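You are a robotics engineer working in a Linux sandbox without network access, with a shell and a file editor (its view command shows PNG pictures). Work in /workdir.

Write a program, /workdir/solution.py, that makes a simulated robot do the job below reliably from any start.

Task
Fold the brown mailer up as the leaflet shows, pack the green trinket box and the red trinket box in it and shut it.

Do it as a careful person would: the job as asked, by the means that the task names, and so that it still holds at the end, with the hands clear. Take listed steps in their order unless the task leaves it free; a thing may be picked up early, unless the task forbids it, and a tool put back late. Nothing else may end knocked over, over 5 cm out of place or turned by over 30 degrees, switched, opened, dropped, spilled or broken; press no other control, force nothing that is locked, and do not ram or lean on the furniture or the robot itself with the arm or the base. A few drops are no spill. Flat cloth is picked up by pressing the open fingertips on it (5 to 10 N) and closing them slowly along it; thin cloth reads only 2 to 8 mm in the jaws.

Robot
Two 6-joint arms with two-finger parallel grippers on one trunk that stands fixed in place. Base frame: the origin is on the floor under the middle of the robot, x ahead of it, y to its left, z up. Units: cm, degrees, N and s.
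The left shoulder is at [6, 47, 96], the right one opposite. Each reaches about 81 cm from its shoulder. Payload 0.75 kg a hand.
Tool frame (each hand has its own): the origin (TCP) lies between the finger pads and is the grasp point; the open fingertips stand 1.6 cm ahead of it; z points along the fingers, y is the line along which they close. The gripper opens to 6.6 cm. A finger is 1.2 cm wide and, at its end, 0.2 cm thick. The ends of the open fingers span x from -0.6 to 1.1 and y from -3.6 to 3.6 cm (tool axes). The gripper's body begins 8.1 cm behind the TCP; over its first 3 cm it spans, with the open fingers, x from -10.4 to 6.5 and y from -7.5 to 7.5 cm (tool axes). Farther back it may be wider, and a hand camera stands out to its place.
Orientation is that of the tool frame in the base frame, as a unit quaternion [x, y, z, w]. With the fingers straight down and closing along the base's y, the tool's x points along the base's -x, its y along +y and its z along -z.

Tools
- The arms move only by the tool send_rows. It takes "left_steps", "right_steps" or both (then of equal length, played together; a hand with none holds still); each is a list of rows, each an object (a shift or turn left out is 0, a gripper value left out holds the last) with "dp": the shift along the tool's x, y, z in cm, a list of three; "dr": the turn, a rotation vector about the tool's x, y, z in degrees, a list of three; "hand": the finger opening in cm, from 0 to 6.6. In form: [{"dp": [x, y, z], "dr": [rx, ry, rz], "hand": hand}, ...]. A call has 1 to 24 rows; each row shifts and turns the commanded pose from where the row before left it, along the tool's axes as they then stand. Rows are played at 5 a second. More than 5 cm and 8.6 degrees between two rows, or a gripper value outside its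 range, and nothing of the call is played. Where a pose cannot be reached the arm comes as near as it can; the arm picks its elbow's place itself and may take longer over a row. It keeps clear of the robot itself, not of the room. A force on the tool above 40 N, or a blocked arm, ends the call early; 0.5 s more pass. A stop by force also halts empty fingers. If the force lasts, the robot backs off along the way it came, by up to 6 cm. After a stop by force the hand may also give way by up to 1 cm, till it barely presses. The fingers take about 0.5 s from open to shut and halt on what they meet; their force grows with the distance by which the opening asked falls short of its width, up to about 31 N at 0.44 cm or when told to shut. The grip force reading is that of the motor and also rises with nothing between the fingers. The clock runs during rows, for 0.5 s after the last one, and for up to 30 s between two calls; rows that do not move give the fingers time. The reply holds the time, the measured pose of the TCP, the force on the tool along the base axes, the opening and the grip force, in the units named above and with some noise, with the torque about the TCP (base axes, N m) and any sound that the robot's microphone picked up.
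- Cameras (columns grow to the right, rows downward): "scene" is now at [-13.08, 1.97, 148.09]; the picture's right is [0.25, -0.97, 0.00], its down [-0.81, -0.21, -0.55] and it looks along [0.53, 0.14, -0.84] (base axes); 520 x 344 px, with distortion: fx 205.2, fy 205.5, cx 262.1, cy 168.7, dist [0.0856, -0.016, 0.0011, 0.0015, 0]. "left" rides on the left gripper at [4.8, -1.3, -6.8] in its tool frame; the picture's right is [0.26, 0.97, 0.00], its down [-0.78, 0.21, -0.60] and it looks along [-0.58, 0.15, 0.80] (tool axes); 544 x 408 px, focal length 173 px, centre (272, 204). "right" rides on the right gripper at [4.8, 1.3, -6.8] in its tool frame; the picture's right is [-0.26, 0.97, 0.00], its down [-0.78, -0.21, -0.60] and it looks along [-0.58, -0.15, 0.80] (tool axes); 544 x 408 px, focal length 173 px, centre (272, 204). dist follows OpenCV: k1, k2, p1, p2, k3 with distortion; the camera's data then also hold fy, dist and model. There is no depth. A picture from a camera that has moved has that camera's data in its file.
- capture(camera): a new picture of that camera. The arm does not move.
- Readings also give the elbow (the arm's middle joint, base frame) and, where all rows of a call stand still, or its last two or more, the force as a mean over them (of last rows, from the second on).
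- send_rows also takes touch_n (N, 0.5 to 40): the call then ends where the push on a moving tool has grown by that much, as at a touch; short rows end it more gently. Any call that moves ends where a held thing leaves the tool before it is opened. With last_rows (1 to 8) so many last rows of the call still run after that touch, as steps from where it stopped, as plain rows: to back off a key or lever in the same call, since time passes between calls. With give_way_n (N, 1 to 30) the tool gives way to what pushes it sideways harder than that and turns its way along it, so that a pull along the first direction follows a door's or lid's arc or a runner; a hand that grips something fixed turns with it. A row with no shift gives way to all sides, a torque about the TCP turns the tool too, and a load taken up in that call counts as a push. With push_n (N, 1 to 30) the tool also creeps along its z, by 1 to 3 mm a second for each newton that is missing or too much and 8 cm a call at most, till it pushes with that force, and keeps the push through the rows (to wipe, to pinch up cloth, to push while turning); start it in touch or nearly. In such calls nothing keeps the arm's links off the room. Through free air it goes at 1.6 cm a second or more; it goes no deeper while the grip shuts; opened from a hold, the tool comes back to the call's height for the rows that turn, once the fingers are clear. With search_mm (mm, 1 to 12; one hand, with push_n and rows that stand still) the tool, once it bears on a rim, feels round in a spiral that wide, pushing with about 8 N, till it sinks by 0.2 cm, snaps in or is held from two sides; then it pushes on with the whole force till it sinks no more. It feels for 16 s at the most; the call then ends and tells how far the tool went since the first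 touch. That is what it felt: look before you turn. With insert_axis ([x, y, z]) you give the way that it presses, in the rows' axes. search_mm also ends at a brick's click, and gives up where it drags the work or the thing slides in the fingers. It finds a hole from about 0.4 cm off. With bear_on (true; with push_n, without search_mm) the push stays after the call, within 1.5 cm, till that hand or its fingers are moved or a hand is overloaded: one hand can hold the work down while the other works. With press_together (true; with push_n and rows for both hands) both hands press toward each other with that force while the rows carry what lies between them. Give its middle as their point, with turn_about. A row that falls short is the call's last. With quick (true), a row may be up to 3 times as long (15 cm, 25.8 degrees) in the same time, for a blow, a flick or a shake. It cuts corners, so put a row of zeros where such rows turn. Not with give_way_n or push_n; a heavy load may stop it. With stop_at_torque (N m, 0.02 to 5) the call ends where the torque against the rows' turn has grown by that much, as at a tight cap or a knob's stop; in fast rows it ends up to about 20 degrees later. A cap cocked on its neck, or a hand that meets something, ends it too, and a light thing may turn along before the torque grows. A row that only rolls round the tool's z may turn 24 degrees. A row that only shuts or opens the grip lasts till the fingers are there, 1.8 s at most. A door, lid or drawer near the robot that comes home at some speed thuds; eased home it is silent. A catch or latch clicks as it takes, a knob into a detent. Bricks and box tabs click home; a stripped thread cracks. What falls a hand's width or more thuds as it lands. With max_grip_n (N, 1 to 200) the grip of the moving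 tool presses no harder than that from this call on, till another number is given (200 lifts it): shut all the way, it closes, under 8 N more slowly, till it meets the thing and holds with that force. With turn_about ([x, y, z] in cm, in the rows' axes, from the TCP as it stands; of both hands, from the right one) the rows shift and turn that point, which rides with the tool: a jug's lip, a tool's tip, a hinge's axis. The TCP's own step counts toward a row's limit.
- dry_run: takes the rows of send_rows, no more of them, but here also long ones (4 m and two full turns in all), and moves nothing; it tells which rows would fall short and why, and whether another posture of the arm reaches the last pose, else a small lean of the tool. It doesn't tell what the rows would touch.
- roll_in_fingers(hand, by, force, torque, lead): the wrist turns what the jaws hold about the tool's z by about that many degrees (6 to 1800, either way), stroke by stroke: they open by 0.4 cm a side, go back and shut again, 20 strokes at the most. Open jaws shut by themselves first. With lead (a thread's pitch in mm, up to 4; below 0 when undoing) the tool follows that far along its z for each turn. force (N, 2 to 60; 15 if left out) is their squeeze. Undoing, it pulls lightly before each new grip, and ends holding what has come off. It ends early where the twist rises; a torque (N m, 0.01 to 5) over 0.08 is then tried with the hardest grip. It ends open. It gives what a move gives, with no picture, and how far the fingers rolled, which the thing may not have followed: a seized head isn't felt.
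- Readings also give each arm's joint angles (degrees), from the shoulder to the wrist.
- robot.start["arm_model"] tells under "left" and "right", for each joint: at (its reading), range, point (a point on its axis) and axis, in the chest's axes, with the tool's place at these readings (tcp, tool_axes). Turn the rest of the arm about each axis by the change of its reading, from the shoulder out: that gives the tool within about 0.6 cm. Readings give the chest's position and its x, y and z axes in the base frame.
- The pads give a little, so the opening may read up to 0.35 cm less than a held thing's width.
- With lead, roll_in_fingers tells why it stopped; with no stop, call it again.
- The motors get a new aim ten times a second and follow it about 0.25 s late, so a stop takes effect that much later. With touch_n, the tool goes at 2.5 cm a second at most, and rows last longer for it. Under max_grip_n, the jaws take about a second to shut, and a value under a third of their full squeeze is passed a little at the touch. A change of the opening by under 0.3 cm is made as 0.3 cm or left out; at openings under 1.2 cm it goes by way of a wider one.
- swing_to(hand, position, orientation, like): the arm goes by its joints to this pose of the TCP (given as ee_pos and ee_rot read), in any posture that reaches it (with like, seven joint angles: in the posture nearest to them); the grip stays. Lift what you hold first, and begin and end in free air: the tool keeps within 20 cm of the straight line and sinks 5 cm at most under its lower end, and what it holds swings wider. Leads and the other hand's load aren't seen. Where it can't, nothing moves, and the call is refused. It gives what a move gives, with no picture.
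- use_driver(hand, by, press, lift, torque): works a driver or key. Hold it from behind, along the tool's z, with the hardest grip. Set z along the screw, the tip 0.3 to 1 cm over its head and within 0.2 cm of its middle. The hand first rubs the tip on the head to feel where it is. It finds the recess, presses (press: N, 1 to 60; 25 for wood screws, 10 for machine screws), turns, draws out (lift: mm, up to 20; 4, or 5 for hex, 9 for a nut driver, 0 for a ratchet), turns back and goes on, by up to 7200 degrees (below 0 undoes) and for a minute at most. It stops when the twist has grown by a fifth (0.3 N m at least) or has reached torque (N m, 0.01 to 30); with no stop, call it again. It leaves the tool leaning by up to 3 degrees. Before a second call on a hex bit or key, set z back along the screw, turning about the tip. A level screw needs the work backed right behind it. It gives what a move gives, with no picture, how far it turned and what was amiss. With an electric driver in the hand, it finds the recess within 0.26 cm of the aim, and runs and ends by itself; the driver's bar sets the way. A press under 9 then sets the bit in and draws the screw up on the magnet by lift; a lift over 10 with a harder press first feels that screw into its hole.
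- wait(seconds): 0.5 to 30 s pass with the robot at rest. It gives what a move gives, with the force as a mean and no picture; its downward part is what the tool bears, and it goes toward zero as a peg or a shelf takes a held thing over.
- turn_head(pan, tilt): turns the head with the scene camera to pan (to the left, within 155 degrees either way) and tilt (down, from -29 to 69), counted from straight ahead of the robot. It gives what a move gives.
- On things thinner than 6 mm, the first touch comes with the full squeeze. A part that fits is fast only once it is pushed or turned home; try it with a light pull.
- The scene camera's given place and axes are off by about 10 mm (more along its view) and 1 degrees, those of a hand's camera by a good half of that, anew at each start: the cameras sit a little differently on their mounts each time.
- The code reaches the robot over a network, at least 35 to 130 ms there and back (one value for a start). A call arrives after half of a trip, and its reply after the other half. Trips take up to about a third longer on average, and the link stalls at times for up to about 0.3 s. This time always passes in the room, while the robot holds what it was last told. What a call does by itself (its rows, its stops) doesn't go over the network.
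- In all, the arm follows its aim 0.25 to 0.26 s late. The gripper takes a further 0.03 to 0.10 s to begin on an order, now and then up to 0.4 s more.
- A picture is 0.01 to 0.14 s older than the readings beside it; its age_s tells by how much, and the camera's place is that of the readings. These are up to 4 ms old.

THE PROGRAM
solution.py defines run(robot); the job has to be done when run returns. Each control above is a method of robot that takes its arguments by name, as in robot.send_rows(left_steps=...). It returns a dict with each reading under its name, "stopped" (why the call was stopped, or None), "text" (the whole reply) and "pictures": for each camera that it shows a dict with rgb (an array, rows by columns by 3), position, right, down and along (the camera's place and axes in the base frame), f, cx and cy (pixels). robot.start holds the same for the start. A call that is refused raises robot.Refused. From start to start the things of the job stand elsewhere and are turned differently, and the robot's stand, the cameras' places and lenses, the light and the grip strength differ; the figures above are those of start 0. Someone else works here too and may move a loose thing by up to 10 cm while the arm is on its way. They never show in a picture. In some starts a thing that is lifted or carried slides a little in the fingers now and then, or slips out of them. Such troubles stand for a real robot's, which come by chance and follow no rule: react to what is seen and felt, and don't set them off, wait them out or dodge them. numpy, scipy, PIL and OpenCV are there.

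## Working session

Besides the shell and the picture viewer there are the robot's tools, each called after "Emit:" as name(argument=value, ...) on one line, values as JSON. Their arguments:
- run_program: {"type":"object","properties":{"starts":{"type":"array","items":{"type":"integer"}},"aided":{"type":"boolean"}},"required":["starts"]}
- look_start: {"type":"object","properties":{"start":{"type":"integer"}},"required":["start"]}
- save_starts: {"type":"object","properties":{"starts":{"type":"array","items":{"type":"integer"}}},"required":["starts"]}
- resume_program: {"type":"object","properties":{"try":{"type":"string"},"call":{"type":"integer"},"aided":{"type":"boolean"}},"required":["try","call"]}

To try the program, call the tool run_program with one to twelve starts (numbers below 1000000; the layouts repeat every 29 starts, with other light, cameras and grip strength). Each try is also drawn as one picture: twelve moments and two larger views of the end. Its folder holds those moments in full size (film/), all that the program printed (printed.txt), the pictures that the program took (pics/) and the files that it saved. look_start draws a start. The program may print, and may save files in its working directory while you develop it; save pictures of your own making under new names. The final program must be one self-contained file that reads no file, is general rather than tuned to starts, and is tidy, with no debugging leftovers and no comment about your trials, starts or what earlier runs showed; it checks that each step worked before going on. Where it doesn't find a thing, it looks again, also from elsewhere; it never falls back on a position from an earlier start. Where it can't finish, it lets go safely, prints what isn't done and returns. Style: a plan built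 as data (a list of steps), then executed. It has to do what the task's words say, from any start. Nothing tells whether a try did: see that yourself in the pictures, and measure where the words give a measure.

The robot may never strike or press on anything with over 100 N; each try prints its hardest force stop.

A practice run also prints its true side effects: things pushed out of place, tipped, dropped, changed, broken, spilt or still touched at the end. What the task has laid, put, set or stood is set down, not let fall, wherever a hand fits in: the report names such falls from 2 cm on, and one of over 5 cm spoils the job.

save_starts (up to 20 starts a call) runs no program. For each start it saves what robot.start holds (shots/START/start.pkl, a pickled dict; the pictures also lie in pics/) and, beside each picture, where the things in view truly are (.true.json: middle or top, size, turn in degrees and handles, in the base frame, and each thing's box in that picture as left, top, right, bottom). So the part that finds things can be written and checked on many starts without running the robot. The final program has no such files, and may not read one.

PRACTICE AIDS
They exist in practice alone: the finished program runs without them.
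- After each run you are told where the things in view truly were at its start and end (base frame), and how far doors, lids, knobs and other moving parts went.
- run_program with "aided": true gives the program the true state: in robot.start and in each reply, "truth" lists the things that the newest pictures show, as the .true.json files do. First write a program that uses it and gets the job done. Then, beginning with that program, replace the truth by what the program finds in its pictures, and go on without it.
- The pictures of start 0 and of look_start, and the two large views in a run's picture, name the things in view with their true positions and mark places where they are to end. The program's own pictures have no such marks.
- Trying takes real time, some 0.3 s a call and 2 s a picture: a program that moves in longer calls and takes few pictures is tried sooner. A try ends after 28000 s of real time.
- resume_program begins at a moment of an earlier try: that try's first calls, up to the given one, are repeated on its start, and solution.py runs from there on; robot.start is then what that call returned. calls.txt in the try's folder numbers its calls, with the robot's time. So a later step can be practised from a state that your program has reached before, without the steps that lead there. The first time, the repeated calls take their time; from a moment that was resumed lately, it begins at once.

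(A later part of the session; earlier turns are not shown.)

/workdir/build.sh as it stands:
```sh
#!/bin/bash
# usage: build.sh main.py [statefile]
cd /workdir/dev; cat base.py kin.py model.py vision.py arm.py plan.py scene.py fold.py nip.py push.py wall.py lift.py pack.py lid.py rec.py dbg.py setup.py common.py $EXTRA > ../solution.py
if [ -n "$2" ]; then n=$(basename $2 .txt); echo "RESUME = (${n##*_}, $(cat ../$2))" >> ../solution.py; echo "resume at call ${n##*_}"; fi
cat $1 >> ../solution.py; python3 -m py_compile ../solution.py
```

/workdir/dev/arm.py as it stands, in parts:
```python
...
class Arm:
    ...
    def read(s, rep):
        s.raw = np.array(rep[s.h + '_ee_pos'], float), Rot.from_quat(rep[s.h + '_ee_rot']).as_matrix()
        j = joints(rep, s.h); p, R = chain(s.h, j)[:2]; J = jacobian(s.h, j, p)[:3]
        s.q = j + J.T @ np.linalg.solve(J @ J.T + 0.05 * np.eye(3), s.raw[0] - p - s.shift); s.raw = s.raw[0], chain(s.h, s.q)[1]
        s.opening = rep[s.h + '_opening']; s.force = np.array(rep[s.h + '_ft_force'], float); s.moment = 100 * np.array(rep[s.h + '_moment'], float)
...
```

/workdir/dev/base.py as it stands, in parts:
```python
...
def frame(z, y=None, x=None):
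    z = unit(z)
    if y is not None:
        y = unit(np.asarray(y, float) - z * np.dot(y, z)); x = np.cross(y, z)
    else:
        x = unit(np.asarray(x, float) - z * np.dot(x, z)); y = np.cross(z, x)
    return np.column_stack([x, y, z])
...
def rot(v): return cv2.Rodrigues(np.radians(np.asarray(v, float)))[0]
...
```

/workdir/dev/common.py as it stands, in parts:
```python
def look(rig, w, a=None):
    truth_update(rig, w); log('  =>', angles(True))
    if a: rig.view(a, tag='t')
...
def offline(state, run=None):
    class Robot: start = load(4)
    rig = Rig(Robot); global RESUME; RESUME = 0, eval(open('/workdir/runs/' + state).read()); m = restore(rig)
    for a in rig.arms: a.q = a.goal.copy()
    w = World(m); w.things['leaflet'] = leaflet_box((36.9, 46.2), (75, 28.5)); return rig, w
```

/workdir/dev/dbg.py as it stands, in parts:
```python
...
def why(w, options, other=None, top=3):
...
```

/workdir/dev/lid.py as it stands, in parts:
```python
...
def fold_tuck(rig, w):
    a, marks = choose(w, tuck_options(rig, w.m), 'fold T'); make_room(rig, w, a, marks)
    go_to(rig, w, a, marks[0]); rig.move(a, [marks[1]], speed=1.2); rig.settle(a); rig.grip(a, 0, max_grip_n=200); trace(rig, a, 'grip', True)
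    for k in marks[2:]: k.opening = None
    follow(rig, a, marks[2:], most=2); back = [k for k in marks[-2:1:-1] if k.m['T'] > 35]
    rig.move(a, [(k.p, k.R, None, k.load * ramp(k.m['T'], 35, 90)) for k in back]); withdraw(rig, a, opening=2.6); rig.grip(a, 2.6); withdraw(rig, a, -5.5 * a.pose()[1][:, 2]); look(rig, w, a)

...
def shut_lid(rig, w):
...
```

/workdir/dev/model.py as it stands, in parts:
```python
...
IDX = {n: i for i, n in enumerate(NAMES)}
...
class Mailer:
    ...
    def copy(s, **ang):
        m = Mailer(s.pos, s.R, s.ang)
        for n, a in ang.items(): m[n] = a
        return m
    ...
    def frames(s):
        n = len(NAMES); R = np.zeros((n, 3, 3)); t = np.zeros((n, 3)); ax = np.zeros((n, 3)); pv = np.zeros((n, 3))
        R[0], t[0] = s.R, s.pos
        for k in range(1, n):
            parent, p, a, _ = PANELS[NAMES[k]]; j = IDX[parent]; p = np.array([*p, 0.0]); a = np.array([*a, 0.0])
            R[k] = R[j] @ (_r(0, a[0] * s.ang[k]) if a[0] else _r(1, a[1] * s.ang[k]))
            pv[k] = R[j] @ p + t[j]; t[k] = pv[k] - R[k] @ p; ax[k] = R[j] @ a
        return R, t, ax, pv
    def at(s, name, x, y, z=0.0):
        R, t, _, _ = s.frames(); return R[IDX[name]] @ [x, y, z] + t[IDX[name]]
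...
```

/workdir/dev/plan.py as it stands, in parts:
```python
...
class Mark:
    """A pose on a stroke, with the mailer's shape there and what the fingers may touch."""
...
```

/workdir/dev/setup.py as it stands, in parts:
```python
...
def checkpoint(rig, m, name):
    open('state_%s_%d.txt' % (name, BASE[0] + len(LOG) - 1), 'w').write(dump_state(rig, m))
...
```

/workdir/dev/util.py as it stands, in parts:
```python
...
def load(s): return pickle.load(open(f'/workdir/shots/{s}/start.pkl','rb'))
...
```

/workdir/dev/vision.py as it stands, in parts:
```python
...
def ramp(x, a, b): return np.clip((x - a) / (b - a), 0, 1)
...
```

```bash
cd /workdir/dev; cat nip.py rec.py dbg.py setup.py common.py lib.py util.py e15.py e16.py; cat ../mk.py
```

```text
def toe(R, d, opening):
    """The lowest point of the fingertip that is farther along d, from between the fingertips."""
    y = np.sign(R[:, 1] @ d); P = np.array([[x, y * (opening / 2 + t), 0.1] for x in (-0.55, 0.55) for t in (0, 0.2)]) @ R.T
    return np.r_[P[::2].mean(0)[:2], P[:, 2].min()]
def tilt_of(R, d): return math.degrees(math.atan2(-R[2, 1], R[:, 1] @ d) if R[:, 1] @ d > 0 else math.atan2(R[2, 1], -R[:, 1] @ d))
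def on_toe(f, d, R, opening, force=0.0, moment=0.0, hand=None):
    off = toe(R, d, opening); return f - off, R, hand, wrench(-force * UP, off, moment * np.cross(UP, d))
def rock(rig, a, d, tilt, force, moment, keep=None):
    """Tilt the hand about its front fingertip, which stays pressed down. Ends early if the jaws shut to under keep."""
    e = np.cross(UP, d)
    for _ in range(6):
        p, R = a.pose(); left = tilt - tilt_of(R, d)
        if abs(left) < 1.5: break
        step = np.clip(left, -19, 19); n = math.ceil(abs(step) / 4.8); f = p + toe(R, d, a.opening); a.goal = a.q.copy()
        rig.move(a, [on_toe(f, d, rot(e * step * (i + 1) / n) @ R, a.opening, force, moment) for i in range(n)])
        trace(rig, a, 'rock %.1f' % tilt_of(a.pose()[1], d))
        if keep is not None and a.opening < keep: return False
    return True
def stand(rig, a, f, d, R, opening, force):
    """Set both fingertips down, the front one at f, and share the force between them."""
    e = np.cross(UP, d); p = f - toe(R, d, opening); turn = -0.4
    rig.move(a, [(p + 0.7 * UP, R)], speed=0.8); rig.settle(a)
    for _ in range(5):
        rig.move(a, [(p - 0.1 * UP, rot(turn * e) @ R, None, -force * UP)], speed=0.3); lever = -(a.moment @ e) / force
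        trace(rig, a, 'stand %.1f lever %.1f' % (tilt_of(a.pose()[1], d), lever))
        if -0.8 < lever < 2.2: break
        turn += np.clip(0.09 * (0.8 - lever), -0.5, 0.5)
def steepest(opening): return min(55, 45 + 2 * opening)
def jaws(rig, a, d, opening, force, moment, step=0.5, **options):
    """Open or shut the jaws while the front fingertip stays pressed down where it is."""
    p, R = a.pose(); f = p + toe(R, d, a.opening); a.goal = a.q.copy(); n = math.ceil(abs(opening - a.opening) / step + 0.01)
    eased = lambda o: rot(np.cross(UP, d) * min(0, steepest(o) - tilt_of(R, d))) @ R
    rig.move(a, [on_toe(f, d, eased(o), o, force, moment, o) for o in np.linspace(a.opening, opening, n + 1)[1:]], **options); trace(rig, a, 'jaws', True)

FLAPS = {'F': ((0, 1), 5.65, 5.32, (-2.6, 2.6, -4.5, 4.5)), 'be': ((1, 0), 8.0, 5.35, (7.9,)), 'i': ((1, 0), 14.3, 5.27, (0.0, -0.8, 0.8))}
def nip_options(rig, m, name, behind, ends):
    """Strokes that take a flap by its edge, with the other fingertip behind its crease, and tilt it up."""
    _, crease, reach, spots = FLAPS[name if name == 'F' else name[1:]]; sx = -1 if name[0] == 'l' else 1; rest = m[name]
    d = m.R[:, 1] if name == 'F' else -sx * m.R[:, 0]; e = np.cross(UP, d); opening = min(6.55, reach * cosd(rest) + behind + 0.5 + 0.008 * rest)
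    touch = (name, PANELS[name][0], 'floor', name[0] + 'o', 'table')
    def make(f, R):
        at = lambda tilt, o, s, lift=0.0, touch=touch: Mark(f - toe(rot(tilt * e) @ R, d, o) + lift * UP, rot(tilt * e) @ R, o, s, touch)
        marks = [at(0, opening, m, 2.2 + reach * sind(rest), ()), at(0, opening, m), at(28, opening - 0.5, m.copy(**{name: rest + 28})), at(52, opening - 0.5, m.copy(**{name: rest + 52}))]
        return marks + [at(steepest(o), o, m.copy(**{name: angle})) for o, angle in ends]
    for k, y in enumerate(spots):
        f = m.at('floor', *((y, behind - crease) if name == 'F' else (sx * (crease - behind), y)), THICK / 2)
        for a in rig.arms:
            for side in (0, 8, -8, 16, -16, 24, -24):
                for flip in (1, -1):
                    yield 0.1 * k + (side / 14) ** 2, a, lambda f=f, R=rot(side * d) @ frame(-UP, y=flip * d): make(f, R)
def make_room(rig, w, a, marks):
    """Take the other arm away if it stands in the way of these marks."""
    b = rig.other(a); taken = sweep(a, [(a.solve(k.p, k.R), k.opening) for k in marks])
    if w.room(b, b.q, b.opening, cloud_of(w.m), (), taken) < 3: stand_by(rig, w, b)
def stand_by(rig, w, a):
    p = np.array([31, 46 * -SIGN[a.h] - 6, 103.0]); travel(rig, w, a, a.solve(p, stance(a.h, p, 5, 0, 0)), a.opening)
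def choose(w, options, what):
    found = best_strokes(w, list(options), limit=9)
    if not found: raise Trouble('no room to ' + what)
    cost, a, marks, gap = found[0]; choose.cost = cost; QUIET or log('plan', what, a.h, 'cost %.2f gap %.2f' % (cost, gap), 'z', marks[1].R[:, 2] @ w.m.R, 'x', marks[1].R[:, 0] @ w.m.R)
    return a, marks
def nip(rig, w, name, behind, over=False):
    m = w.m; a, marks = choose(w, nip_options(rig, m, name, behind, [(2.5, 125), (1.0, 150)] if over else []), 'nip ' + name); make_room(rig, w, a, marks)
    d = m.R[:, 1] if name == 'F' else m.R[:, 0] * (1 if name[0] == 'l' else -1); e = np.cross(UP, d); k = marks[1]; R, o = k.R, k.opening; f = k.p + toe(R, d, o); flat = m[name] < 12
    M = CREASE[name[-1]] * 25; go_to(rig, w, a, marks[0])
    if flat: R = rot(-2.5 * e) @ R; stand(rig, a, f, d, R, o, 18)
    else:
        rig.move(a, [on_toe(f + 0.7 * UP, d, R, o)], speed=1.2); rig.settle(a); rig.move(a, [on_toe(f - 0.1 * UP, d, R, o, 18)], speed=0.3); trace(rig, a, 'land')
    for _ in range(2):
        p, R = a.pose(); f = p + toe(R, d, a.opening); a.goal = a.q.copy(); o = a.opening - 0.6
        load = wrench(-20 * UP, 0.8 * d) if flat else on_toe(f, d, R, o, 20, 0)[3]
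        rig.play({a: [(a.solve(*on_toe(f, d, R, a.opening + (o - a.opening) * t)[:2]), 0, load) for t in (0.3, 0.65, 1)]}, max_grip_n=20 if flat else 14); trace(rig, a, 'shut')
        if rig.last[a.h + '_grip_force'] > 11: break
    held = rock(rig, a, d, 55, 18, 0.8 * M, a.opening - 0.6); trace(rig, a, 'top', True)
    if over:
        for o in (4.5, 3.2, 2.0, 1.0, 0.0):
            if o < a.opening: jaws(rig, a, d, o, 24, M, max_grip_n=200)
        trace(rig, a, 'over', True); jaws(rig, a, d, 3.0, 18, 0.5 * M, 0.7)
    jaws(rig, a, d, 6.6, 12, 0, 0.7); p, R = a.pose(); a.goal = a.q.copy()
    rig.move(a, [(p + 0.1 * UP, R), (p - 2.5 * R[:, 2], R), (p - 3 * R[:, 2] + 4 * UP, R)], speed=1.5); look(rig, w, a)

import pickle
np.set_printoptions(precision=2, suppress=True, linewidth=200)
LOG = []; OUT = []
def log(*a):
    if not OUT: OUT.append(open('out.txt', 'w', buffering=1))
    print(*a, file=OUT[0])
HEARD = []
def record(rig, rep, tag):
    HEARD.extend(l for l in rep.get('text', '').split('\n') if any(x in l.lower() for x in ('sound', 'hear', 'click', 'thud')))
    LOG.append((tag, {k: v for k, v in rep.items() if k != 'text'}, {a.h: {k: (v.copy() if hasattr(v, 'copy') else v) for k, v in a.__dict__.items()} for a in rig.arms} | ({'m': (WORLD[0].m.pos.tolist(), WORLD[0].m.R.tolist(), WORLD[0].m.ang.tolist())} if WORLD else {})))
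def save_log(): pickle.dump(LOG, open('log.pkl', 'wb'))
SHORT = {'front wall': 'F', 'back wall': 'B', 'lid': 'L', 'tuck flap': 'T'}
for _s in ('left', 'right'):
    for _n, _a in [('front ear', 'fe'), ('back ear', 'be'), ('outer wall', 'o'), ('wall top', 't'), ('inner wall', 'i'), ('lid wing', 'w')]:
        SHORT[_s + ' ' + _n] = _s[0] + _a
def truth_now(): return LOG[-1][1].get('truth', [])
SEEN = {}
def angles(full=False):
    T = {t['name'].replace('brown mailer', '').strip() or 'floor': t for t in truth_now()}
    new = {SHORT[n]: t['now'] for n, t in sorted(T.items()) if n in SHORT and abs(t['now'] - (0 if full else SEEN.get(SHORT[n], 0))) > 1.4}; SEEN.update(new)
    s = ' '.join('%s=%.0f' % x for x in new.items())
    if 'floor' in T:
        f = T['floor']; x = np.r_[f['centre'][:2], f['yaw'] / 8, f['tilt'] / 8]
        if full or abs(x - SEEN.get('floor', 0)).max() > 0.12: SEEN['floor'] = x; s += ' |%s %.0f' % (fmt(f['centre'][:2]), f['yaw']) + (' t%d' % f['tilt'] if f['tilt'] else '')
    return s
def fmt(v, k=1): return ' '.join('%.*f' % (k, round(x, k) + 0.0) for x in v)
def show(rig, a, m, tag=''):
    p, R = a.pose(); g, G = a.pose(a.goal); o = m.pos * [1, 1, 0] + TABLE_Z * UP
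    log('%s %s%d [%s] e[%s] F[%s] o%.1f g%.0f' % (tag, a.h[0], BASE[0] + len(LOG) - 1, fmt((p - o) @ m.R), fmt((p - g) @ m.R * 10, 0), fmt(a.force @ m.R, 0), a.opening, rig.last[a.h + '_grip_force']), angles(), *HEARD); HEARD.clear()
def trace(rig, a, tag='', shoot=False):
    if shoot or TRACE: rig.picture('scene')
    show(rig, a, WORLD[0].m, tag)
TRACE = []

def overlay(v, m, k=2):
    im = cv2.resize(v.rgb, None, fx=k, fy=k, interpolation=cv2.INTER_CUBIC)
    ix, u, n, behind = outline(v, m.frames())
    for p, bh in zip(u, behind): cv2.circle(im, tuple(np.round((p + .5) * k - .5).astype(int).tolist()), 1, (0, 0, 255) if bh else (255, 0, 0), -1)
    return im
def true_mailer(truth, m=None):
    T = {t['name'].replace('brown mailer', '').strip() or 'floor': t for t in truth}
    m = Mailer([0, 0, 0], np.eye(3)) if m is None else m.copy()
    if 'floor' in T: m.pos = np.r_[T['floor']['centre'][:2], TABLE_Z + THICK / 2]; m.R = Rz(T['floor']['yaw'])
    for n, t in T.items():
        if n in SHORT: m[SHORT[n]] = t['now']
    if 'floor' in T and T['floor']['tilt'] == 0:
        fl = [(np.array(t['centre'][:2]), n) for n, t in T.items() if n in SHORT and not np.any(abs(m.ang[LINEAGE[IDX[SHORT[n]]]]) > 1)]
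        if len(fl) > 3:
            CEN = dict(F=(0, -8.3), B=(0, 8.3), L=(0, 16.44), T=(0, 24.2), rfe=(10.46, -8.17), rbe=(10.46, 8.17), ro=(11, 0), rt=(13.98, 0), ri=(16.9, 0), rw=(9.13, 16.55))
            CEN.update({'l' + k[1:]: (-x, y) for k, (x, y) in list(CEN.items()) if k[0] == 'r'})
            A = np.array([complex(*CEN[SHORT[n]]) for p, n in fl] + [0]); B = np.array([complex(*p) for p, n in fl] + [complex(*m.pos[:2])])
            r = ((B - B.mean()) * np.conj(A - A.mean())).sum(); r /= abs(r); c = B.mean() - r * A.mean()
            m.pos[:2] = c.real, c.imag; m.R = Rz(np.degrees(np.angle(r)))
    return m
def leaflet_box(a, b):
    a, b = np.r_[a, TABLE_Z], np.r_[b, TABLE_Z]; x = unit(b - a); back = np.cross(UP, x); up = back * sind(30) + UP * cosd(30); n = np.cross(x, up)
    return (a + b) / 2 + up * 16 - n * 8, np.column_stack([x, up, n]), np.array([21.5, 16, 8])
def true_things(world):
    T = {t['name']: t for t in truth_now()}
    for n in ('green', 'red'):
        t = T.get(n + ' trinket box')
        if t: world.things[n] = np.array(t['centre']), Rz(t['yaw']), np.array(t['size']) / 2
def fake_rig(run, call=0):
    class Robot: start = pickle.load(open(rundir(run) + '/log.pkl', 'rb'))[call][1]
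    return Rig(Robot)
def logged_views(run, tag=None):
    """Hand-camera views of a run, rebuilt offline: (call, view, truth)."""
    out = []
    for i, (t, rep, arms) in enumerate(pickle.load(open(rundir(run) + '/log.pkl', 'rb'))):
        if 'left_ee_pos' in rep or (tag is not None and t != tag): continue
        for h, pic in rep.get('pictures', {}).items():
            if h == 'scene': continue
            a = Arm(h); a.__dict__.update(arms[h]); out.append((i, Rig.view(None, a, pic), rep.get('truth'))); out[-1][1].tag = t
    return out
TRUE0 = []
def truth_update(rig, world, shoot=True):
    """Angles from the truth; the place from how the truth has changed."""
    if shoot: rig.picture('scene')
    t = true_mailer(truth_now(), TRUE0[-1] if TRUE0 else None); m = world.m.copy(); m.ang = t.ang.copy()
    if TRUE0: m.pos = m.pos + t.pos - TRUE0[-1].pos; m.R = t.R @ TRUE0[-1].R.T @ m.R
    TRUE0.append(t); world.m = m
    return m
def why(w, options, other=None, top=3):
    out = []; fails = {}
    for cost, a, make, *_ in options:
        marks = make(); qs = marks and postures(a, marks)
        if not qs:
            for i, k in enumerate(marks or []):
                q = a.solve(k.p, k.R); bad = 'far' if q is None else ','.join('q%d' % j for j in range(6) if not LIMITS[j, 0] <= q[j] <= LIMITS[j, 1])
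                if bad: fails[a.h[0] + str(i) + bad] = fails.get(a.h[0] + str(i) + bad, 0) + 1; break
            continue
        names = ['table'] + (['hand', 'arm'] if other else []) + ['card'] + list(w.things)
        G = [(g, i, n) for i, (k, q) in enumerate(zip(marks, qs)) for n, g in zip(names, w.gaps(a, q, k.opening, cloud_of(k.m), k.touch, other))]
        g, i, n = min(G)
        if n == 'card':
            k = marks[i]; X, own = cloud_of(k.m); f, b = hand_gaps((X - k.p) @ k.R, k.opening); f = np.where([NAMES[j] in k.touch for j in own], 9, f - 0.4); b = b - 0.9
            n = ('finger-' + NAMES[own[f.argmin()]]) if f.min() < b.min() else 'body-' + NAMES[own[b.argmin()]]
        out.append((-min(g, 0.3) * 10 + cost + max(map(strain, qs)), '%s c%.1f s%.1f gap %.2f mark %d %s z[%s] x[%s]' % (a.h, cost, max(map(strain, qs)), g, i, n, fmt(marks[1].R[:, 2] @ w.m.R), fmt(marks[1].R[:, 0] @ w.m.R))))
    log('  ', len(out), 'reachable;', fails)
    for _, s in sorted(out)[:top]: log('   ', s)

def stance(h, p, lean, swing, spin):
    """Tool axes at p: leaning away from the shoulder, swung to the left of that, and spun about the fingers."""
    d = np.asarray(p) - SH[h]
    return Rz(math.degrees(math.atan2(d[1], d[0]))) @ rot([swing, -lean, 0]) @ np.diag([-1.0, 1, -1]) @ Rz(spin)
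def park(rig, a):
    p = np.array([33, 30 * -SIGN[a.h], 104.0]); rig.move(a, [(p, stance(a.h, p, 10, 0, 0))], straight=False)
def setup(rig, m):
    for a in rig.arms[::-1]:
        q = a.q.copy(); p, R = chain(a.h, q)[:2]
        if q[0] < 0: q[5] += 20 - q[0]; q[0] = 20
        else: q = ik(a.h, p + [0, 0, 2], R)
        rig.swing(a, q); log('swing', a.h, a.q - q)
    views = []
    for a in rig.arms:
        park(rig, rig.other(a)); s = SIGN[a.h]; shots = []
        for k, (lean, swing, spin, high) in enumerate(((10, 0, 0, 16), (35, -20, 60, 11), (20, 20, 110, 14), (40, 5, 10, 9), (25, 22, -60, 12), (15, -22, -110, 13))):
            for extra in range(0, 45, 5):
                R = stance(a.h, m.pos, lean + extra, s * swing, s * spin); C = R @ a.cam_R
                look = unit(C[:, 2] - 0.45 * C[:, 1]); look = unit(look + np.array([0, 0, -1.0]))
                p = m.pos + m.R @ [0, 3, 0] - look * (high + 6) / -look[2] - R @ (a.cam_p - TIP)
                p[2] = max(p[2], TABLE_Z + 9); p[0] = max(p[0], 30); p[:2] -= max(0, p[:2] @ [0.7, 0.7] - 44) * np.array([0.7, 0.7]); q = a.solve(p, R)
                if q is not None and q[1] < 64 and q[4] > 18: break
            else: continue
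            rig.move(a, [(p, R, (6.6, 4.0)[k % 2])], straight=False); log('free', a.h, a.q - a.goal, a.side); rig.settle(a, 0.3, 1)
            shots.append((a.opening, rig.view(a, tag='cal')))
        find_mount(a, shots)
        for o, v in shots: v.hidden = finger_mask(a, v, o); v.classify()
        views += [v for o, v in shots]
    m, good = calibrate(rig, m, views); log(good)
    return m
def dump_state(rig, m):
    return repr(({a.h: {k: np.asarray(getattr(a, k)).tolist() for k in ('zero', 'base', 'tip', 'cam_p', 'cam_R', 'sag', 'side', 'load', 'goal', 'planted')} | {'cmd': [x.tolist() for x in a.cmd]} for a in rig.arms}, m.pos.tolist(), m.R.tolist(), m.ang.tolist()))
def checkpoint(rig, m, name):
    open('state_%s_%d.txt' % (name, BASE[0] + len(LOG) - 1), 'w').write(dump_state(rig, m))
BASE = [0]
def restore(rig):
    BASE[0], (arms, pos, R, ang) = RESUME
    for a in rig.arms:
        for k, v in arms[a.h].items(): setattr(a, k, tuple(np.array(x) for x in v) if k == 'cmd' else np.array(v))
    return Mailer(pos, R, ang)
def look(rig, w, a=None):
    truth_update(rig, w); log('  =>', angles(True))
    if a: rig.view(a, tag='t')
def begin(robot):
    rig = Rig(robot); m = restore(rig); w = World(m); WORLD.append(w); truth_update(rig, w); true_things(w); w.things['leaflet'] = leaflet_box((36.9, 46.2), (75, 28.5))
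    return rig, w
def run(robot):
    try: main(*begin(robot))
    finally: save_log()
def offline(state, run=None):
    class Robot: start = load(4)
    rig = Rig(Robot); global RESUME; RESUME = 0, eval(open('/workdir/runs/' + state).read()); m = restore(rig)
    for a in rig.arms: a.q = a.goal.copy()
    w = World(m); w.things['leaflet'] = leaflet_box((36.9, 46.2), (75, 28.5)); return rig, w
import sys; sys.path.insert(0,'/workdir/dev')
from util import *
for f in ('base','kin','model','vision','arm','plan','scene','fold','nip','push','wall','lift','pack','lid','rec','dbg','setup','common'): exec(compile(open(f'/workdir/dev/{f}.py').read(),f,'exec'))
OUT.append(sys.stdout)
import pickle,json,numpy as np,cv2
from PIL import Image
def load(s): return pickle.load(open(f'/workdir/shots/{s}/start.pkl','rb'))
def truth(s):
    T={}
    for c in ['scene','left','right']:
        for t in json.load(open(f'/workdir/shots/{s}/pics/000_{c}.true.json'))['things']: T[t['name']]=t
    return T
def proj(p,X):
    X=np.asarray(X,float)-p['position']; x=X@p['right'];y=X@p['down'];z=X@p['along']
    z=np.where(z>1e-3,z,1e-3);x=x/z;y=y/z
    if 'dist' in p:
        k1,k2,p1,p2,k3=p['dist']; r=x*x+y*y; f=1+k1*r+k2*r*r+k3*r**3
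        f=np.where(r>4,100,f)
        x,y=x*f+2*p1*x*y+p2*(r+2*x*x),y*f+p1*(r+2*y*y)+2*p2*x*y
    return np.stack([p['cx']+p['f']*x,p['cy']+p.get('fy',p['f'])*y],-1)
def top(p,z,x0,x1,y0,y1,s):
    X,Y=np.meshgrid(np.arange(x1,x0,-1/s),np.arange(y1,y0,-1/s),indexing='ij')
    uv=proj(p,np.stack([X,Y,0*X+z],-1)).astype(np.float32)
    return cv2.remap(p['rgb'],uv[...,0],uv[...,1],cv2.INTER_LINEAR)
import glob
def rundir(n): return glob.glob(f'/workdir/runs/{n[0]:03d}_start{n[1]}' if isinstance(n,tuple) else f'/workdir/runs/{int(n):03d}_*')[0]
def tile(ims,cols,scale=1,out='/workdir/view/a.png'):
    h=max(i.shape[0] for i in ims); w=max(i.shape[1] for i in ims)
    rows=(len(ims)+cols-1)//cols; W=np.zeros((rows*h,cols*w,3),np.uint8)
    for k,i in enumerate(ims): W[k//cols*h:k//cols*h+i.shape[0],k%cols*w:k%cols*w+i.shape[1]]=i[...,:3]
    if scale!=1: W=cv2.resize(W,None,fx=scale,fy=scale,interpolation=cv2.INTER_CUBIC if scale>1 else cv2.INTER_AREA)
    Image.fromarray(W).save(out)
def rpic(f):
    p={k:(np.array(v) if isinstance(v,list) else v) for k,v in json.load(open(f[:-4]+'.json')).items()}; p['rgb']=np.array(Image.open(f).convert('RGB')); p['name']=f.split('/')[-1][:-4]; return p
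def pics(n): return [rpic(f) for f in sorted(glob.glob(rundir(n)+'/pics/*.png'))]
def gam(im,g=0.6): return (255*(im/255.)**g).astype(np.uint8)

def shots(n,tag=None):
    out=[];last=None
    for t,rep,cmd in pickle.load(open(rundir(n)+'/log.pkl','rb')):
        if 'left_ee_pos' in rep: last=rep
        for c,p in rep.get('pictures',{}).items():
            if tag is None or t==tag: out.append(dict(p,cam=c,rep=last,tag=t,truth=rep.get('truth')))
    return out
def main(rig, w):
    look(rig, w); w.things.pop('green', 0); w.things.pop('red', 0)
    fold_wing(rig, w, 'lw'); checkpoint(rig, w.m, 'lw'); fold_wing(rig, w, 'rw'); checkpoint(rig, w.m, 'rw')
def main(rig, w):
    a, b = rig.right, rig.left; e = w.m.R[:, 1]
    def tr(tag): trace(rig, a, tag, True); T = {t['name'][13:]: t for t in truth_now()}; log('      ', [T['right ' + n]['now'] for n in ('outer wall', 'wall top', 'inner wall') if 'right ' + n in T])
    withdraw(rig, b, 8 * UP + 3 * w.m.R[:, 0] * -1); stand_by(rig, w, b); p, R = a.pose(); R = w.m.R @ rot([8, 0, 0]) @ frame(-UP, y=[np.sign(R[:, 1] @ w.m.R[:, 0]), 0, 0])
    p = w.m.at('floor', 7.75, 0, 5.6); rig.move(a, [(p + 2 * UP, R, 0)]); rig.settle(a); rig.move(a, [(p, R, 0, -3 * UP)], speed=0.4); tr('touch')
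    for f in (8, 14, 20, 28): rig.press(a, -f * UP); tr('press %d' % f)
    rig.view(a, tag='t'); withdraw(rig, a, 3 * UP); tr('off'); look(rig, w, a); checkpoint(rig, w.m, 'pressed')
# usage: mk.py RUN CALL  -> runs/RUN/state_x_CALL.txt from the log
import sys
exec(open('/workdir/dev/lib.py').read())
run, call = sys.argv[1], int(sys.argv[2]); d = '/workdir/runs/' + run; L = pickle.load(open(d + '/log.pkl', 'rb'))
import re
src = open(d + '/solution.py').read(); mt = re.search(r'^RESUME = \((\d+),', src, re.M); base = int(mt.group(1)) if mt else 0
arms = L[call - base][2]; fs = sorted(glob.glob(d + '/state_*.txt'), key=lambda f: abs(int(f[:-4].split('_')[-1]) - call))
mm = arms.get('m') or eval(open(fs[0]).read())[1:]
st = ({h: {k: np.asarray(arms[h][k]).tolist() for k in ('zero', 'base', 'tip', 'cam_p', 'cam_R', 'sag', 'side', 'load', 'goal', 'planted')} | {'cmd': [x.tolist() for x in arms[h]['cmd']]} for h in ('left', 'right')}, *mm)
open(d + '/state_x_%d.txt' % call, 'w').write(repr(st))
```

```bash
cd /workdir; cat > dev/e15.py <<'EOF'
def main(rig, w):
    look(rig, w); w.things.pop('green', 0); w.things.pop('red', 0)
    fold_tuck(rig, w); checkpoint(rig, w.m, 'T'); shut_lid(rig, w)
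EOF
ls runs/046_start4; ./build.sh e15.py runs/046_start4/state_rw_919.txt
```

```text
calls.txt
film
film.png
log.pkl
out.txt
pics
printed.txt
solution.py
state_lw_873.txt
state_rw_919.txt
resume at call 919
```

Emit:
resume_program(try="046_start4", call=919, aided=true)

```text
start 4: the program ran to its end; ended at 978 s after 80 calls; force stops 0; side effects: parcel flap is still touched; picture: runs/047_start4/film.png
truly, at the start (base frame, cm): brown mailer middle [36.8, 13.6, 74.1], turned -76.0 degrees; green trinket box middle [57.3, -11.4, 75.7], turned 76.0 degrees; brown mailer inside top [37.2, 13.7, 74.3], turned -76.0 degrees; red trinket box middle [59.2, -4.3, 75.7], turned 76.0 degrees; brown mailer front wall middle [28.8, 11.6, 74.1], turned to 0.0 degrees (shut 90.0, open 0.0); brown mailer left front ear middle [26.4, 21.8, 74.1], turned to -0.0 degrees (shut 90.0, open 0.0); brown mailer left outer wall middle [34.2, 24.3, 74.1], turned to -0.0 degrees (shut 90.0, open 0.0); brown mailer left wall top middle [33.5, 27.2, 74.1], turned to 0.0 degrees (shut 90.0, open 0.0); brown mailer left inner wall middle [32.8, 30.0, 74.1], turned to 0.0 degrees (shut 90.0, open 0.0); brown mailer back wall middle [44.9, 15.6, 74.1], turned to -0.0 degrees (shut 90.0, open 0.0); brown mailer left back ear middle [42.3, 25.7, 74.1], turned to 0.0 degrees (shut 90.0, open 0.0); brown mailer right front ear middle [31.4, 1.5, 74.1], turned to -0.0 degrees (shut 90.0, open 0.0); brown mailer right outer wall middle [39.5, 2.9, 74.1], turned to -0.0 degrees (shut 90.0, open 0.0); brown mailer right wall top middle [40.2, 0.0, 74.1], turned to 0.0 degrees (shut 90.0, open 0.0); brown mailer right back ear middle [47.3, 5.4, 74.1], turned to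 0.0 degrees (shut 90.0, open 0.0); brown mailer lid middle [52.8, 17.5, 74.1], turned to -0.0 degrees (shut 90.0, open 0.0)
truly, at the end (base frame, cm): brown mailer middle [37.4, 2.6, 74.1], turned -94.0 degrees; green trinket box middle [36.2, 7.2, 75.4], turned 81.0 degrees; brown mailer inside top [37.8, 2.6, 74.3], turned -94.0 degrees; red trinket box middle [35.4, 0.4, 75.4], turned 75.0 degrees; brown mailer tuck flap middle [30.5, 3.1, 83.8], turned to 23.8 degrees (shut 90.0, open 0.0); brown mailer lid middle [37.8, 2.6, 81.6], turned to 65.1 degrees (shut 90.0, open 0.0); brown mailer back wall middle [42.9, 2.3, 76.8], turned to 91.4 degrees (shut 90.0, open 0.0); brown mailer front wall middle [31.7, 3.0, 76.8], turned to 89.8 degrees (shut 90.0, open 0.0); brown mailer right lid wing middle [36.5, -4.6, 79.9], turned to 89.0 degrees (shut 90.0, open 0.0); brown mailer left lid wing middle [37.4, 9.9, 79.9], turned to 89.2 degrees (shut 90.0, open 0.0); brown mailer right wall top middle [36.8, -5.4, 79.5], turned to 89.1 degrees (shut 90.0, open 0.0); brown mailer left wall top middle [37.9, 10.6, 79.4], turned to 91.5 degrees (shut 90.0, open 0.0); brown mailer right inner wall middle [36.8, -5.0, 76.9], turned to 90.1 degrees (shut 90.0, open 0.0); brown mailer left inner wall middle [37.9, 10.3, 76.8], turned to 87.7 degrees (shut 90.0, open 0.0); brown mailer right outer wall middle [36.8, -5.7, 76.8], turned to 89.5 degrees (shut 90.0, open 0.0); brown mailer left outer wall middle [37.9, 11.0, 76.8], turned to 89.5 degrees (shut 90.0, open 0.0)
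truly, parts that move: brown mailer front wall turns from 90 (shut) to 0 (open) degrees: 0 at the start, 0 to 89.8 on the way, 89.8 at the end; brown mailer left front ear turns from 90 (shut) to 0 (open) degrees: -0 at the start, -0 to -0 on the way, -0 at the end; brown mailer left outer wall turns from 90 (shut) to 0 (open) degrees: -0 at the start, -0 to 89.5 on the way, 89.5 at the end; brown mailer left wall top turns from 90 (shut) to 0 (open) degrees: 0 at the start, 0 to 91.6 on the way, 91.5 at the end; brown mailer left inner wall turns from 90 (shut) to 0 (open) degrees: 0 at the start, 0 to 87.7 on the way, 87.7 at the end; brown mailer back wall turns from 90 (shut) to 0 (open) degrees: -0 at the start, -0 to 91.5 on the way, 91.4 at the end; brown mailer left back ear turns from 90 (shut) to 0 (open) degrees: 0 at the start, 0 to 89.5 on the way, 89.5 at the end; brown mailer right front ear turns from 90 (shut) to 0 (open) degrees: -0 at the start, -0 to 89.5 on the way, 89.5 at the end
```

```bash
cd /workdir; cat runs/047_start4/out.txt
```

```text
  => B=90 lbe=90 li=88 lw=89 lo=90 lt=92 ri=90 rw=89 ro=90 rt=89 |36.3 4.7 -85
plan fold T left cost 0.16 gap 1.00 z [ 0.34 -0.   -0.94] x [-0.94 -0.   -0.34]
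grip l931 [0.1 5.6 18.3] e[1 0 -1] F[-4 -3 1] o0.2 g33 L=2 |36.0 4.7 -85
follow x[0 0 0] l933 [0.0 5.6 18.3] e[0 0 -1] F[-2 -4 6] o0.2 g33 
follow x[0 0 0] l935 [0.0 5.3 18.3] e[0 -1 0] F[5 2 5] o0.2 g33 T=11
follow x[0 0 0] l937 [0.1 5.1 18.1] e[1 -1 -1] F[4 0 4] o0.2 g33 F=90 L=5 T=20 |36.9 4.8 -85
follow x[0 0 1] l939 [0.0 5.0 17.8] e[0 0 -2] F[4 1 1] o0.2 g34 L=10 T=27 |38.3 4.9 -84
follow x[-1 0 1] l941 [-0.2 4.8 17.1] e[-2 1 -5] F[0 0 4] o0.2 g33 L=15 T=35 |39.5 5.3 -83
follow x[-1 -1 2] l943 [-0.1 4.6 16.7] e[-1 2 -4] F[1 0 2] o0.2 g32 T=49 |39.7 5.1 -84
follow x[-1 -1 2] l945 [-0.1 4.3 16.2] e[-1 1 -5] F[0 1 2] o0.2 g33 T=62
  => B=91 F=90 lbe=90 li=88 lw=89 lo=90 lt=92 L=3 ri=90 rw=89 rt=89 T=29 |37.9 5.1 -84
plan shut the lid left cost 4.11 gaps 0.08 0.42 z [ 0.  0. -1.] x [ 0. -1.  0.] hold [2.   3.89 6.17] [-0.43 -0.18 -0.88]
follow x[0 0 0] l957 [0.1 3.8 19.0] e[1 2 -1] F[8 5 1] o0.0 g26 
follow x[-1 -1 0] l959 [-0.3 2.7 17.6] e[-3 4 -8] F[8 6 0] o0.0 g26 L=6 |37.8 5.1 -84 t9
follow x[-1 -1 2] l961 [-0.1 0.3 16.9] e[-1 4 -4] F[7 4 0] o0.0 g26  |33.0 4.5 -88
follow x[-1 -1 2] l963 [-0.1 -1.6 16.3] e[-1 7 2] F[5 3 2] o0.0 g26 L=9 |31.5 4.0 -92
follow x[-1 -2 2] l965 [-0.2 -3.0 15.9] e[-2 10 14] F[1 1 9] o0.0 g26 L=16 |31.6 3.8 -92
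anchor r977 [1.5 4.0 7.1] e[-5 -8 -1] F[-5 7 -2] o0.0 g26 rfe=90
follow x[0 -2 -2] l979 [0.0 -4.2 13.1] e[0 9 8] F[1 0 4] o0.0 g26 L=45 |35.0 3.3 -93
follow x[0 -2 -3] l981 [-0.4 -4.5 10.6] e[-4 9 -3] F[0 -1 4] o0.0 g26 L=62 |36.5 3.4 -94
follow x[-1 -4 -2] l983 [0.0 -4.8 9.6] e[0 5 -2] F[0 -2 4] o0.0 g26 L=68 |36.8 3.1 -93
follow x[-1 -4 0] l985 [-0.1 -3.9 9.0] e[-1 11 1] F[0 -1 2] o0.0 g26 L=70
follow x[-1 -4 0] l987 [-0.2 -3.8 8.0] e[-2 13 2] F[0 0 4] o0.0 g26 L=75
follow x[-1 -4 0] l989 [-0.2 -4.0 6.6] e[-2 12 2] F[0 1 1] o0.0 g26 L=84
follow x[-1 -4 0] l991 [-0.1 -4.0 6.0] e[-1 14 8] F[-5 -2 9] o0.0 g26 L=87 T=22
anchor r991 [1.2 2.5 5.9] e[-8 -14 -4] F[-4 6 3] o0.0 g26 
away l994 [0.3 -7.7 10.1] e[4 1 3] F[5 0 -2] o0.0 g26 L=85 |37.6 2.7 -94
press r996 [1.8 3.3 5.8] e[0 0 0] F[-6 6 13] o0.0 g26 L=87
  => B=91 F=90 lbe=90 li=88 lw=89 lo=90 lt=92 L=65 ri=90 rw=89 ro=90 rt=89 T=24 |37.4 2.6 -94
```

View /workdir/runs/047_start4/film.png

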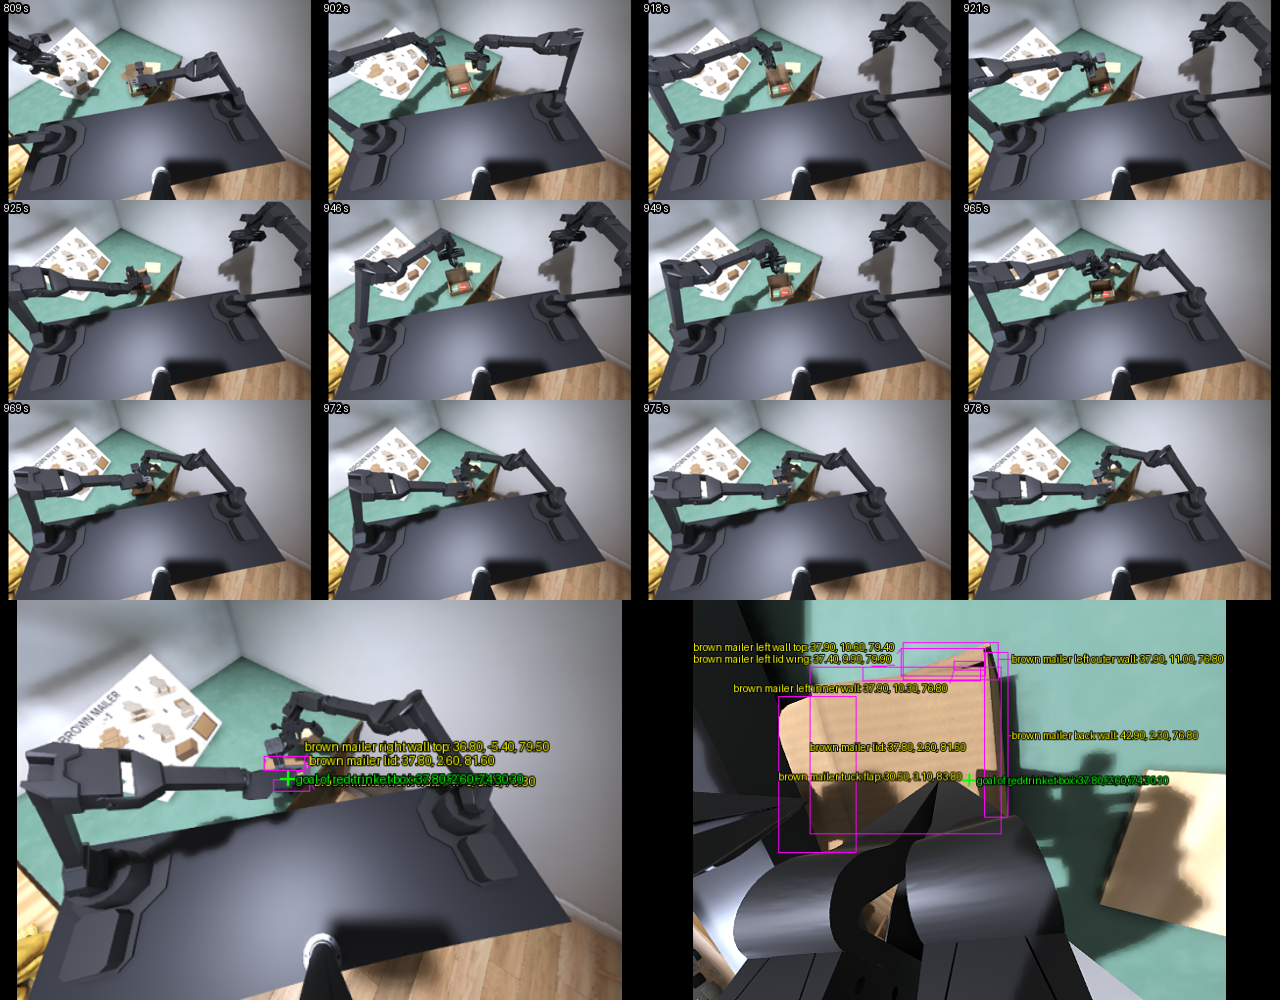

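```bash
cd /workdir
cat > /tmp/t.py <<'EOF'
exec(open('/workdir/dev/lib.py').read())
rig, w = offline('046_start4/state_rw_919.txt'); print(w.m); print(load(4)['arm_model']['left'])
def opts(m, top, L, sides):
    shapes = [m.copy(T=t, L=L * ramp(t, 0, 25)) for t in np.linspace(m['T'], top, 9)]
    def make(x, side, flip):
        marks = []
        for s in shapes:
            R = s.frames()[0][IDX['T']] @ rot([0, 0, side]) @ frame([0, -1, 0], y=[0, 0, flip]); p = s.at('T', x, 24.2)
            marks.append(Mark(p, R, 0.3, s, ('T',)))
        k = marks[0]; return [Mark(k.p - 5 * k.R[:, 2], k.R, 2.6, m), Mark(k.p, k.R, 2.6, m, ('T',))] + marks
    for a in rig.arms:
        for x in (0, 3, -3):
            for side in sides:
                for flip in (1, -1): yield 0.1 * abs(x) + (side / 70) ** 2, a, lambda v=(x, side, flip): make(*v)
for top, L in ((95,8),(105,8),(115,8)):
    print(top); why(w, opts(w.m, top, L, (0, 10,-10,20, -20, 35, -35, 50, -50, 60,-60,75,-75)), top=4)
EOF
python3 /tmp/t.py
```

```text
F=90 B=90 lbe=90 lo=90 lt=92 li=88 lw=89 rfe=90 rbe=90 ro=90 rt=89 ri=90 rw=89 | [35.01  4.37 74.14] -84.2
{'at': [50.41, 8.7, 0.0, 82.3, 0.02, 90.19, 50.28], 'range': [[-175.0, 175.0], [-104.0, 70.0], [0.0, 0.0], [2.0, 178.0], [-175.0, 175.0], [-105.0, 126.0], [-175.0, 175.0]], 'point': [[6.0, 47.0, -4.8], [6.0, 47.0, 0.0], [6.0, 47.0, 0.0], [12.64, 38.97, 28.75], [25.39, 23.56, 28.4], [31.76, 15.85, 28.23], [31.62, 16.02, 17.76]], 'axis': [[0.0, 0.0, -1.0], [0.7706, 0.6373, 0.0], [0.0, 0.0, 0.0], [0.7706, 0.6373, 0.0], [-0.6372, 0.7705, 0.0175], [0.7706, 0.6373, -0.0003], [0.0134, -0.0158, 0.9998]], 'slides': [False, False, False, False, False, False, False], 'tcp': [31.5, 16.17, 8.26], 'tool_axes': [[-0.9999, 0.0014, 0.0127], [0.0016, 0.9999, 0.0158], [-0.0126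, 0.0158, -0.9998]]}
95
   19 reachable; {'l4q5': 15, 'l0far': 36, 'l4q4': 7, 'l4q4,q5': 3, 'l7q3': 2, 'l6q3': 1, 'l8q3': 1, 'r0far': 50, 'r5q5': 6, 'r5q4': 5, 'r5q4,q5': 2, 'r6q3': 4, 'r8q3': 2, 'r4q5': 2, 'r9q3': 1}
    left c1.4 s0.0 gap -1.19 mark 10 finger-lw z[1.0 0.0 -0.3] x[0.3 0.0 1.0]
    right c1.4 s0.0 gap -1.19 mark 10 finger-rw z[-1.0 0.0 -0.3] x[-0.3 0.0 1.0]
    left c1.1 s0.0 gap -1.28 mark 9 finger-lw z[1.0 0.0 -0.3] x[0.3 0.0 1.0]
    right c1.1 s0.0 gap -1.28 mark 9 finger-rw z[-1.0 0.0 -0.3] x[-0.3 0.0 1.0]
105
   19 reachable; {'l4q5': 15, 'l0far': 36, 'l4q4,q5': 3, 'l4q4': 6, 'l7q3': 2, 'l6q3': 1, 'l5q3': 1, 'r0far': 50, 'r5q5': 1, 'r5q4': 3, 'r6q3': 5, 'r7q3': 3, 'r8q3': 2, 'r4q5': 3, 'r4q4': 2, 'r9q3': 1}
    left c1.4 s0.0 gap -1.15 mark 9 finger-lw z[1.0 0.0 -0.3] x[0.3 0.0 1.0]
    right c1.4 s0.0 gap -1.17 mark 10 finger-rw z[-1.0 0.0 -0.3] x[-0.3 0.0 1.0]
    right c1.1 s0.0 gap -1.27 mark 9 finger-rw z[-1.0 0.0 -0.3] x[-0.3 0.0 1.0]
    left c1.1 s0.0 gap -1.29 mark 10 finger-lw z[1.0 0.0 -0.3] x[0.3 0.0 1.0]
115
   20 reachable; {'l4q5': 9, 'l0far': 36, 'l4q4': 8, 'l6q3': 5, 'l3q5': 2, 'l4q4,q5': 1, 'l5q3': 2, 'l7q3': 1, 'r0far': 50, 'r4q4': 5, 'r5q3': 1, 'r6q3': 3, 'r4q5': 6, 'r7q3': 2, 'r8q3': 1}
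    right c1.4 s0.0 gap -1.10 mark 10 finger-rw z[-1.0 0.0 -0.3] x[-0.3 0.0 1.0]
    left c1.4 s0.0 gap -1.11 mark 9 finger-lw z[1.0 0.0 -0.3] x[0.3 0.0 1.0]
    right c1.1 s0.0 gap -1.31 mark 8 finger-rw z[-1.0 0.0 -0.3] x[-0.3 0.0 1.0]
    left c1.1 s0.0 gap -1.31 mark 8 finger-lw z[1.0 0.0 -0.3] x[0.3 0.0 1.0]
```

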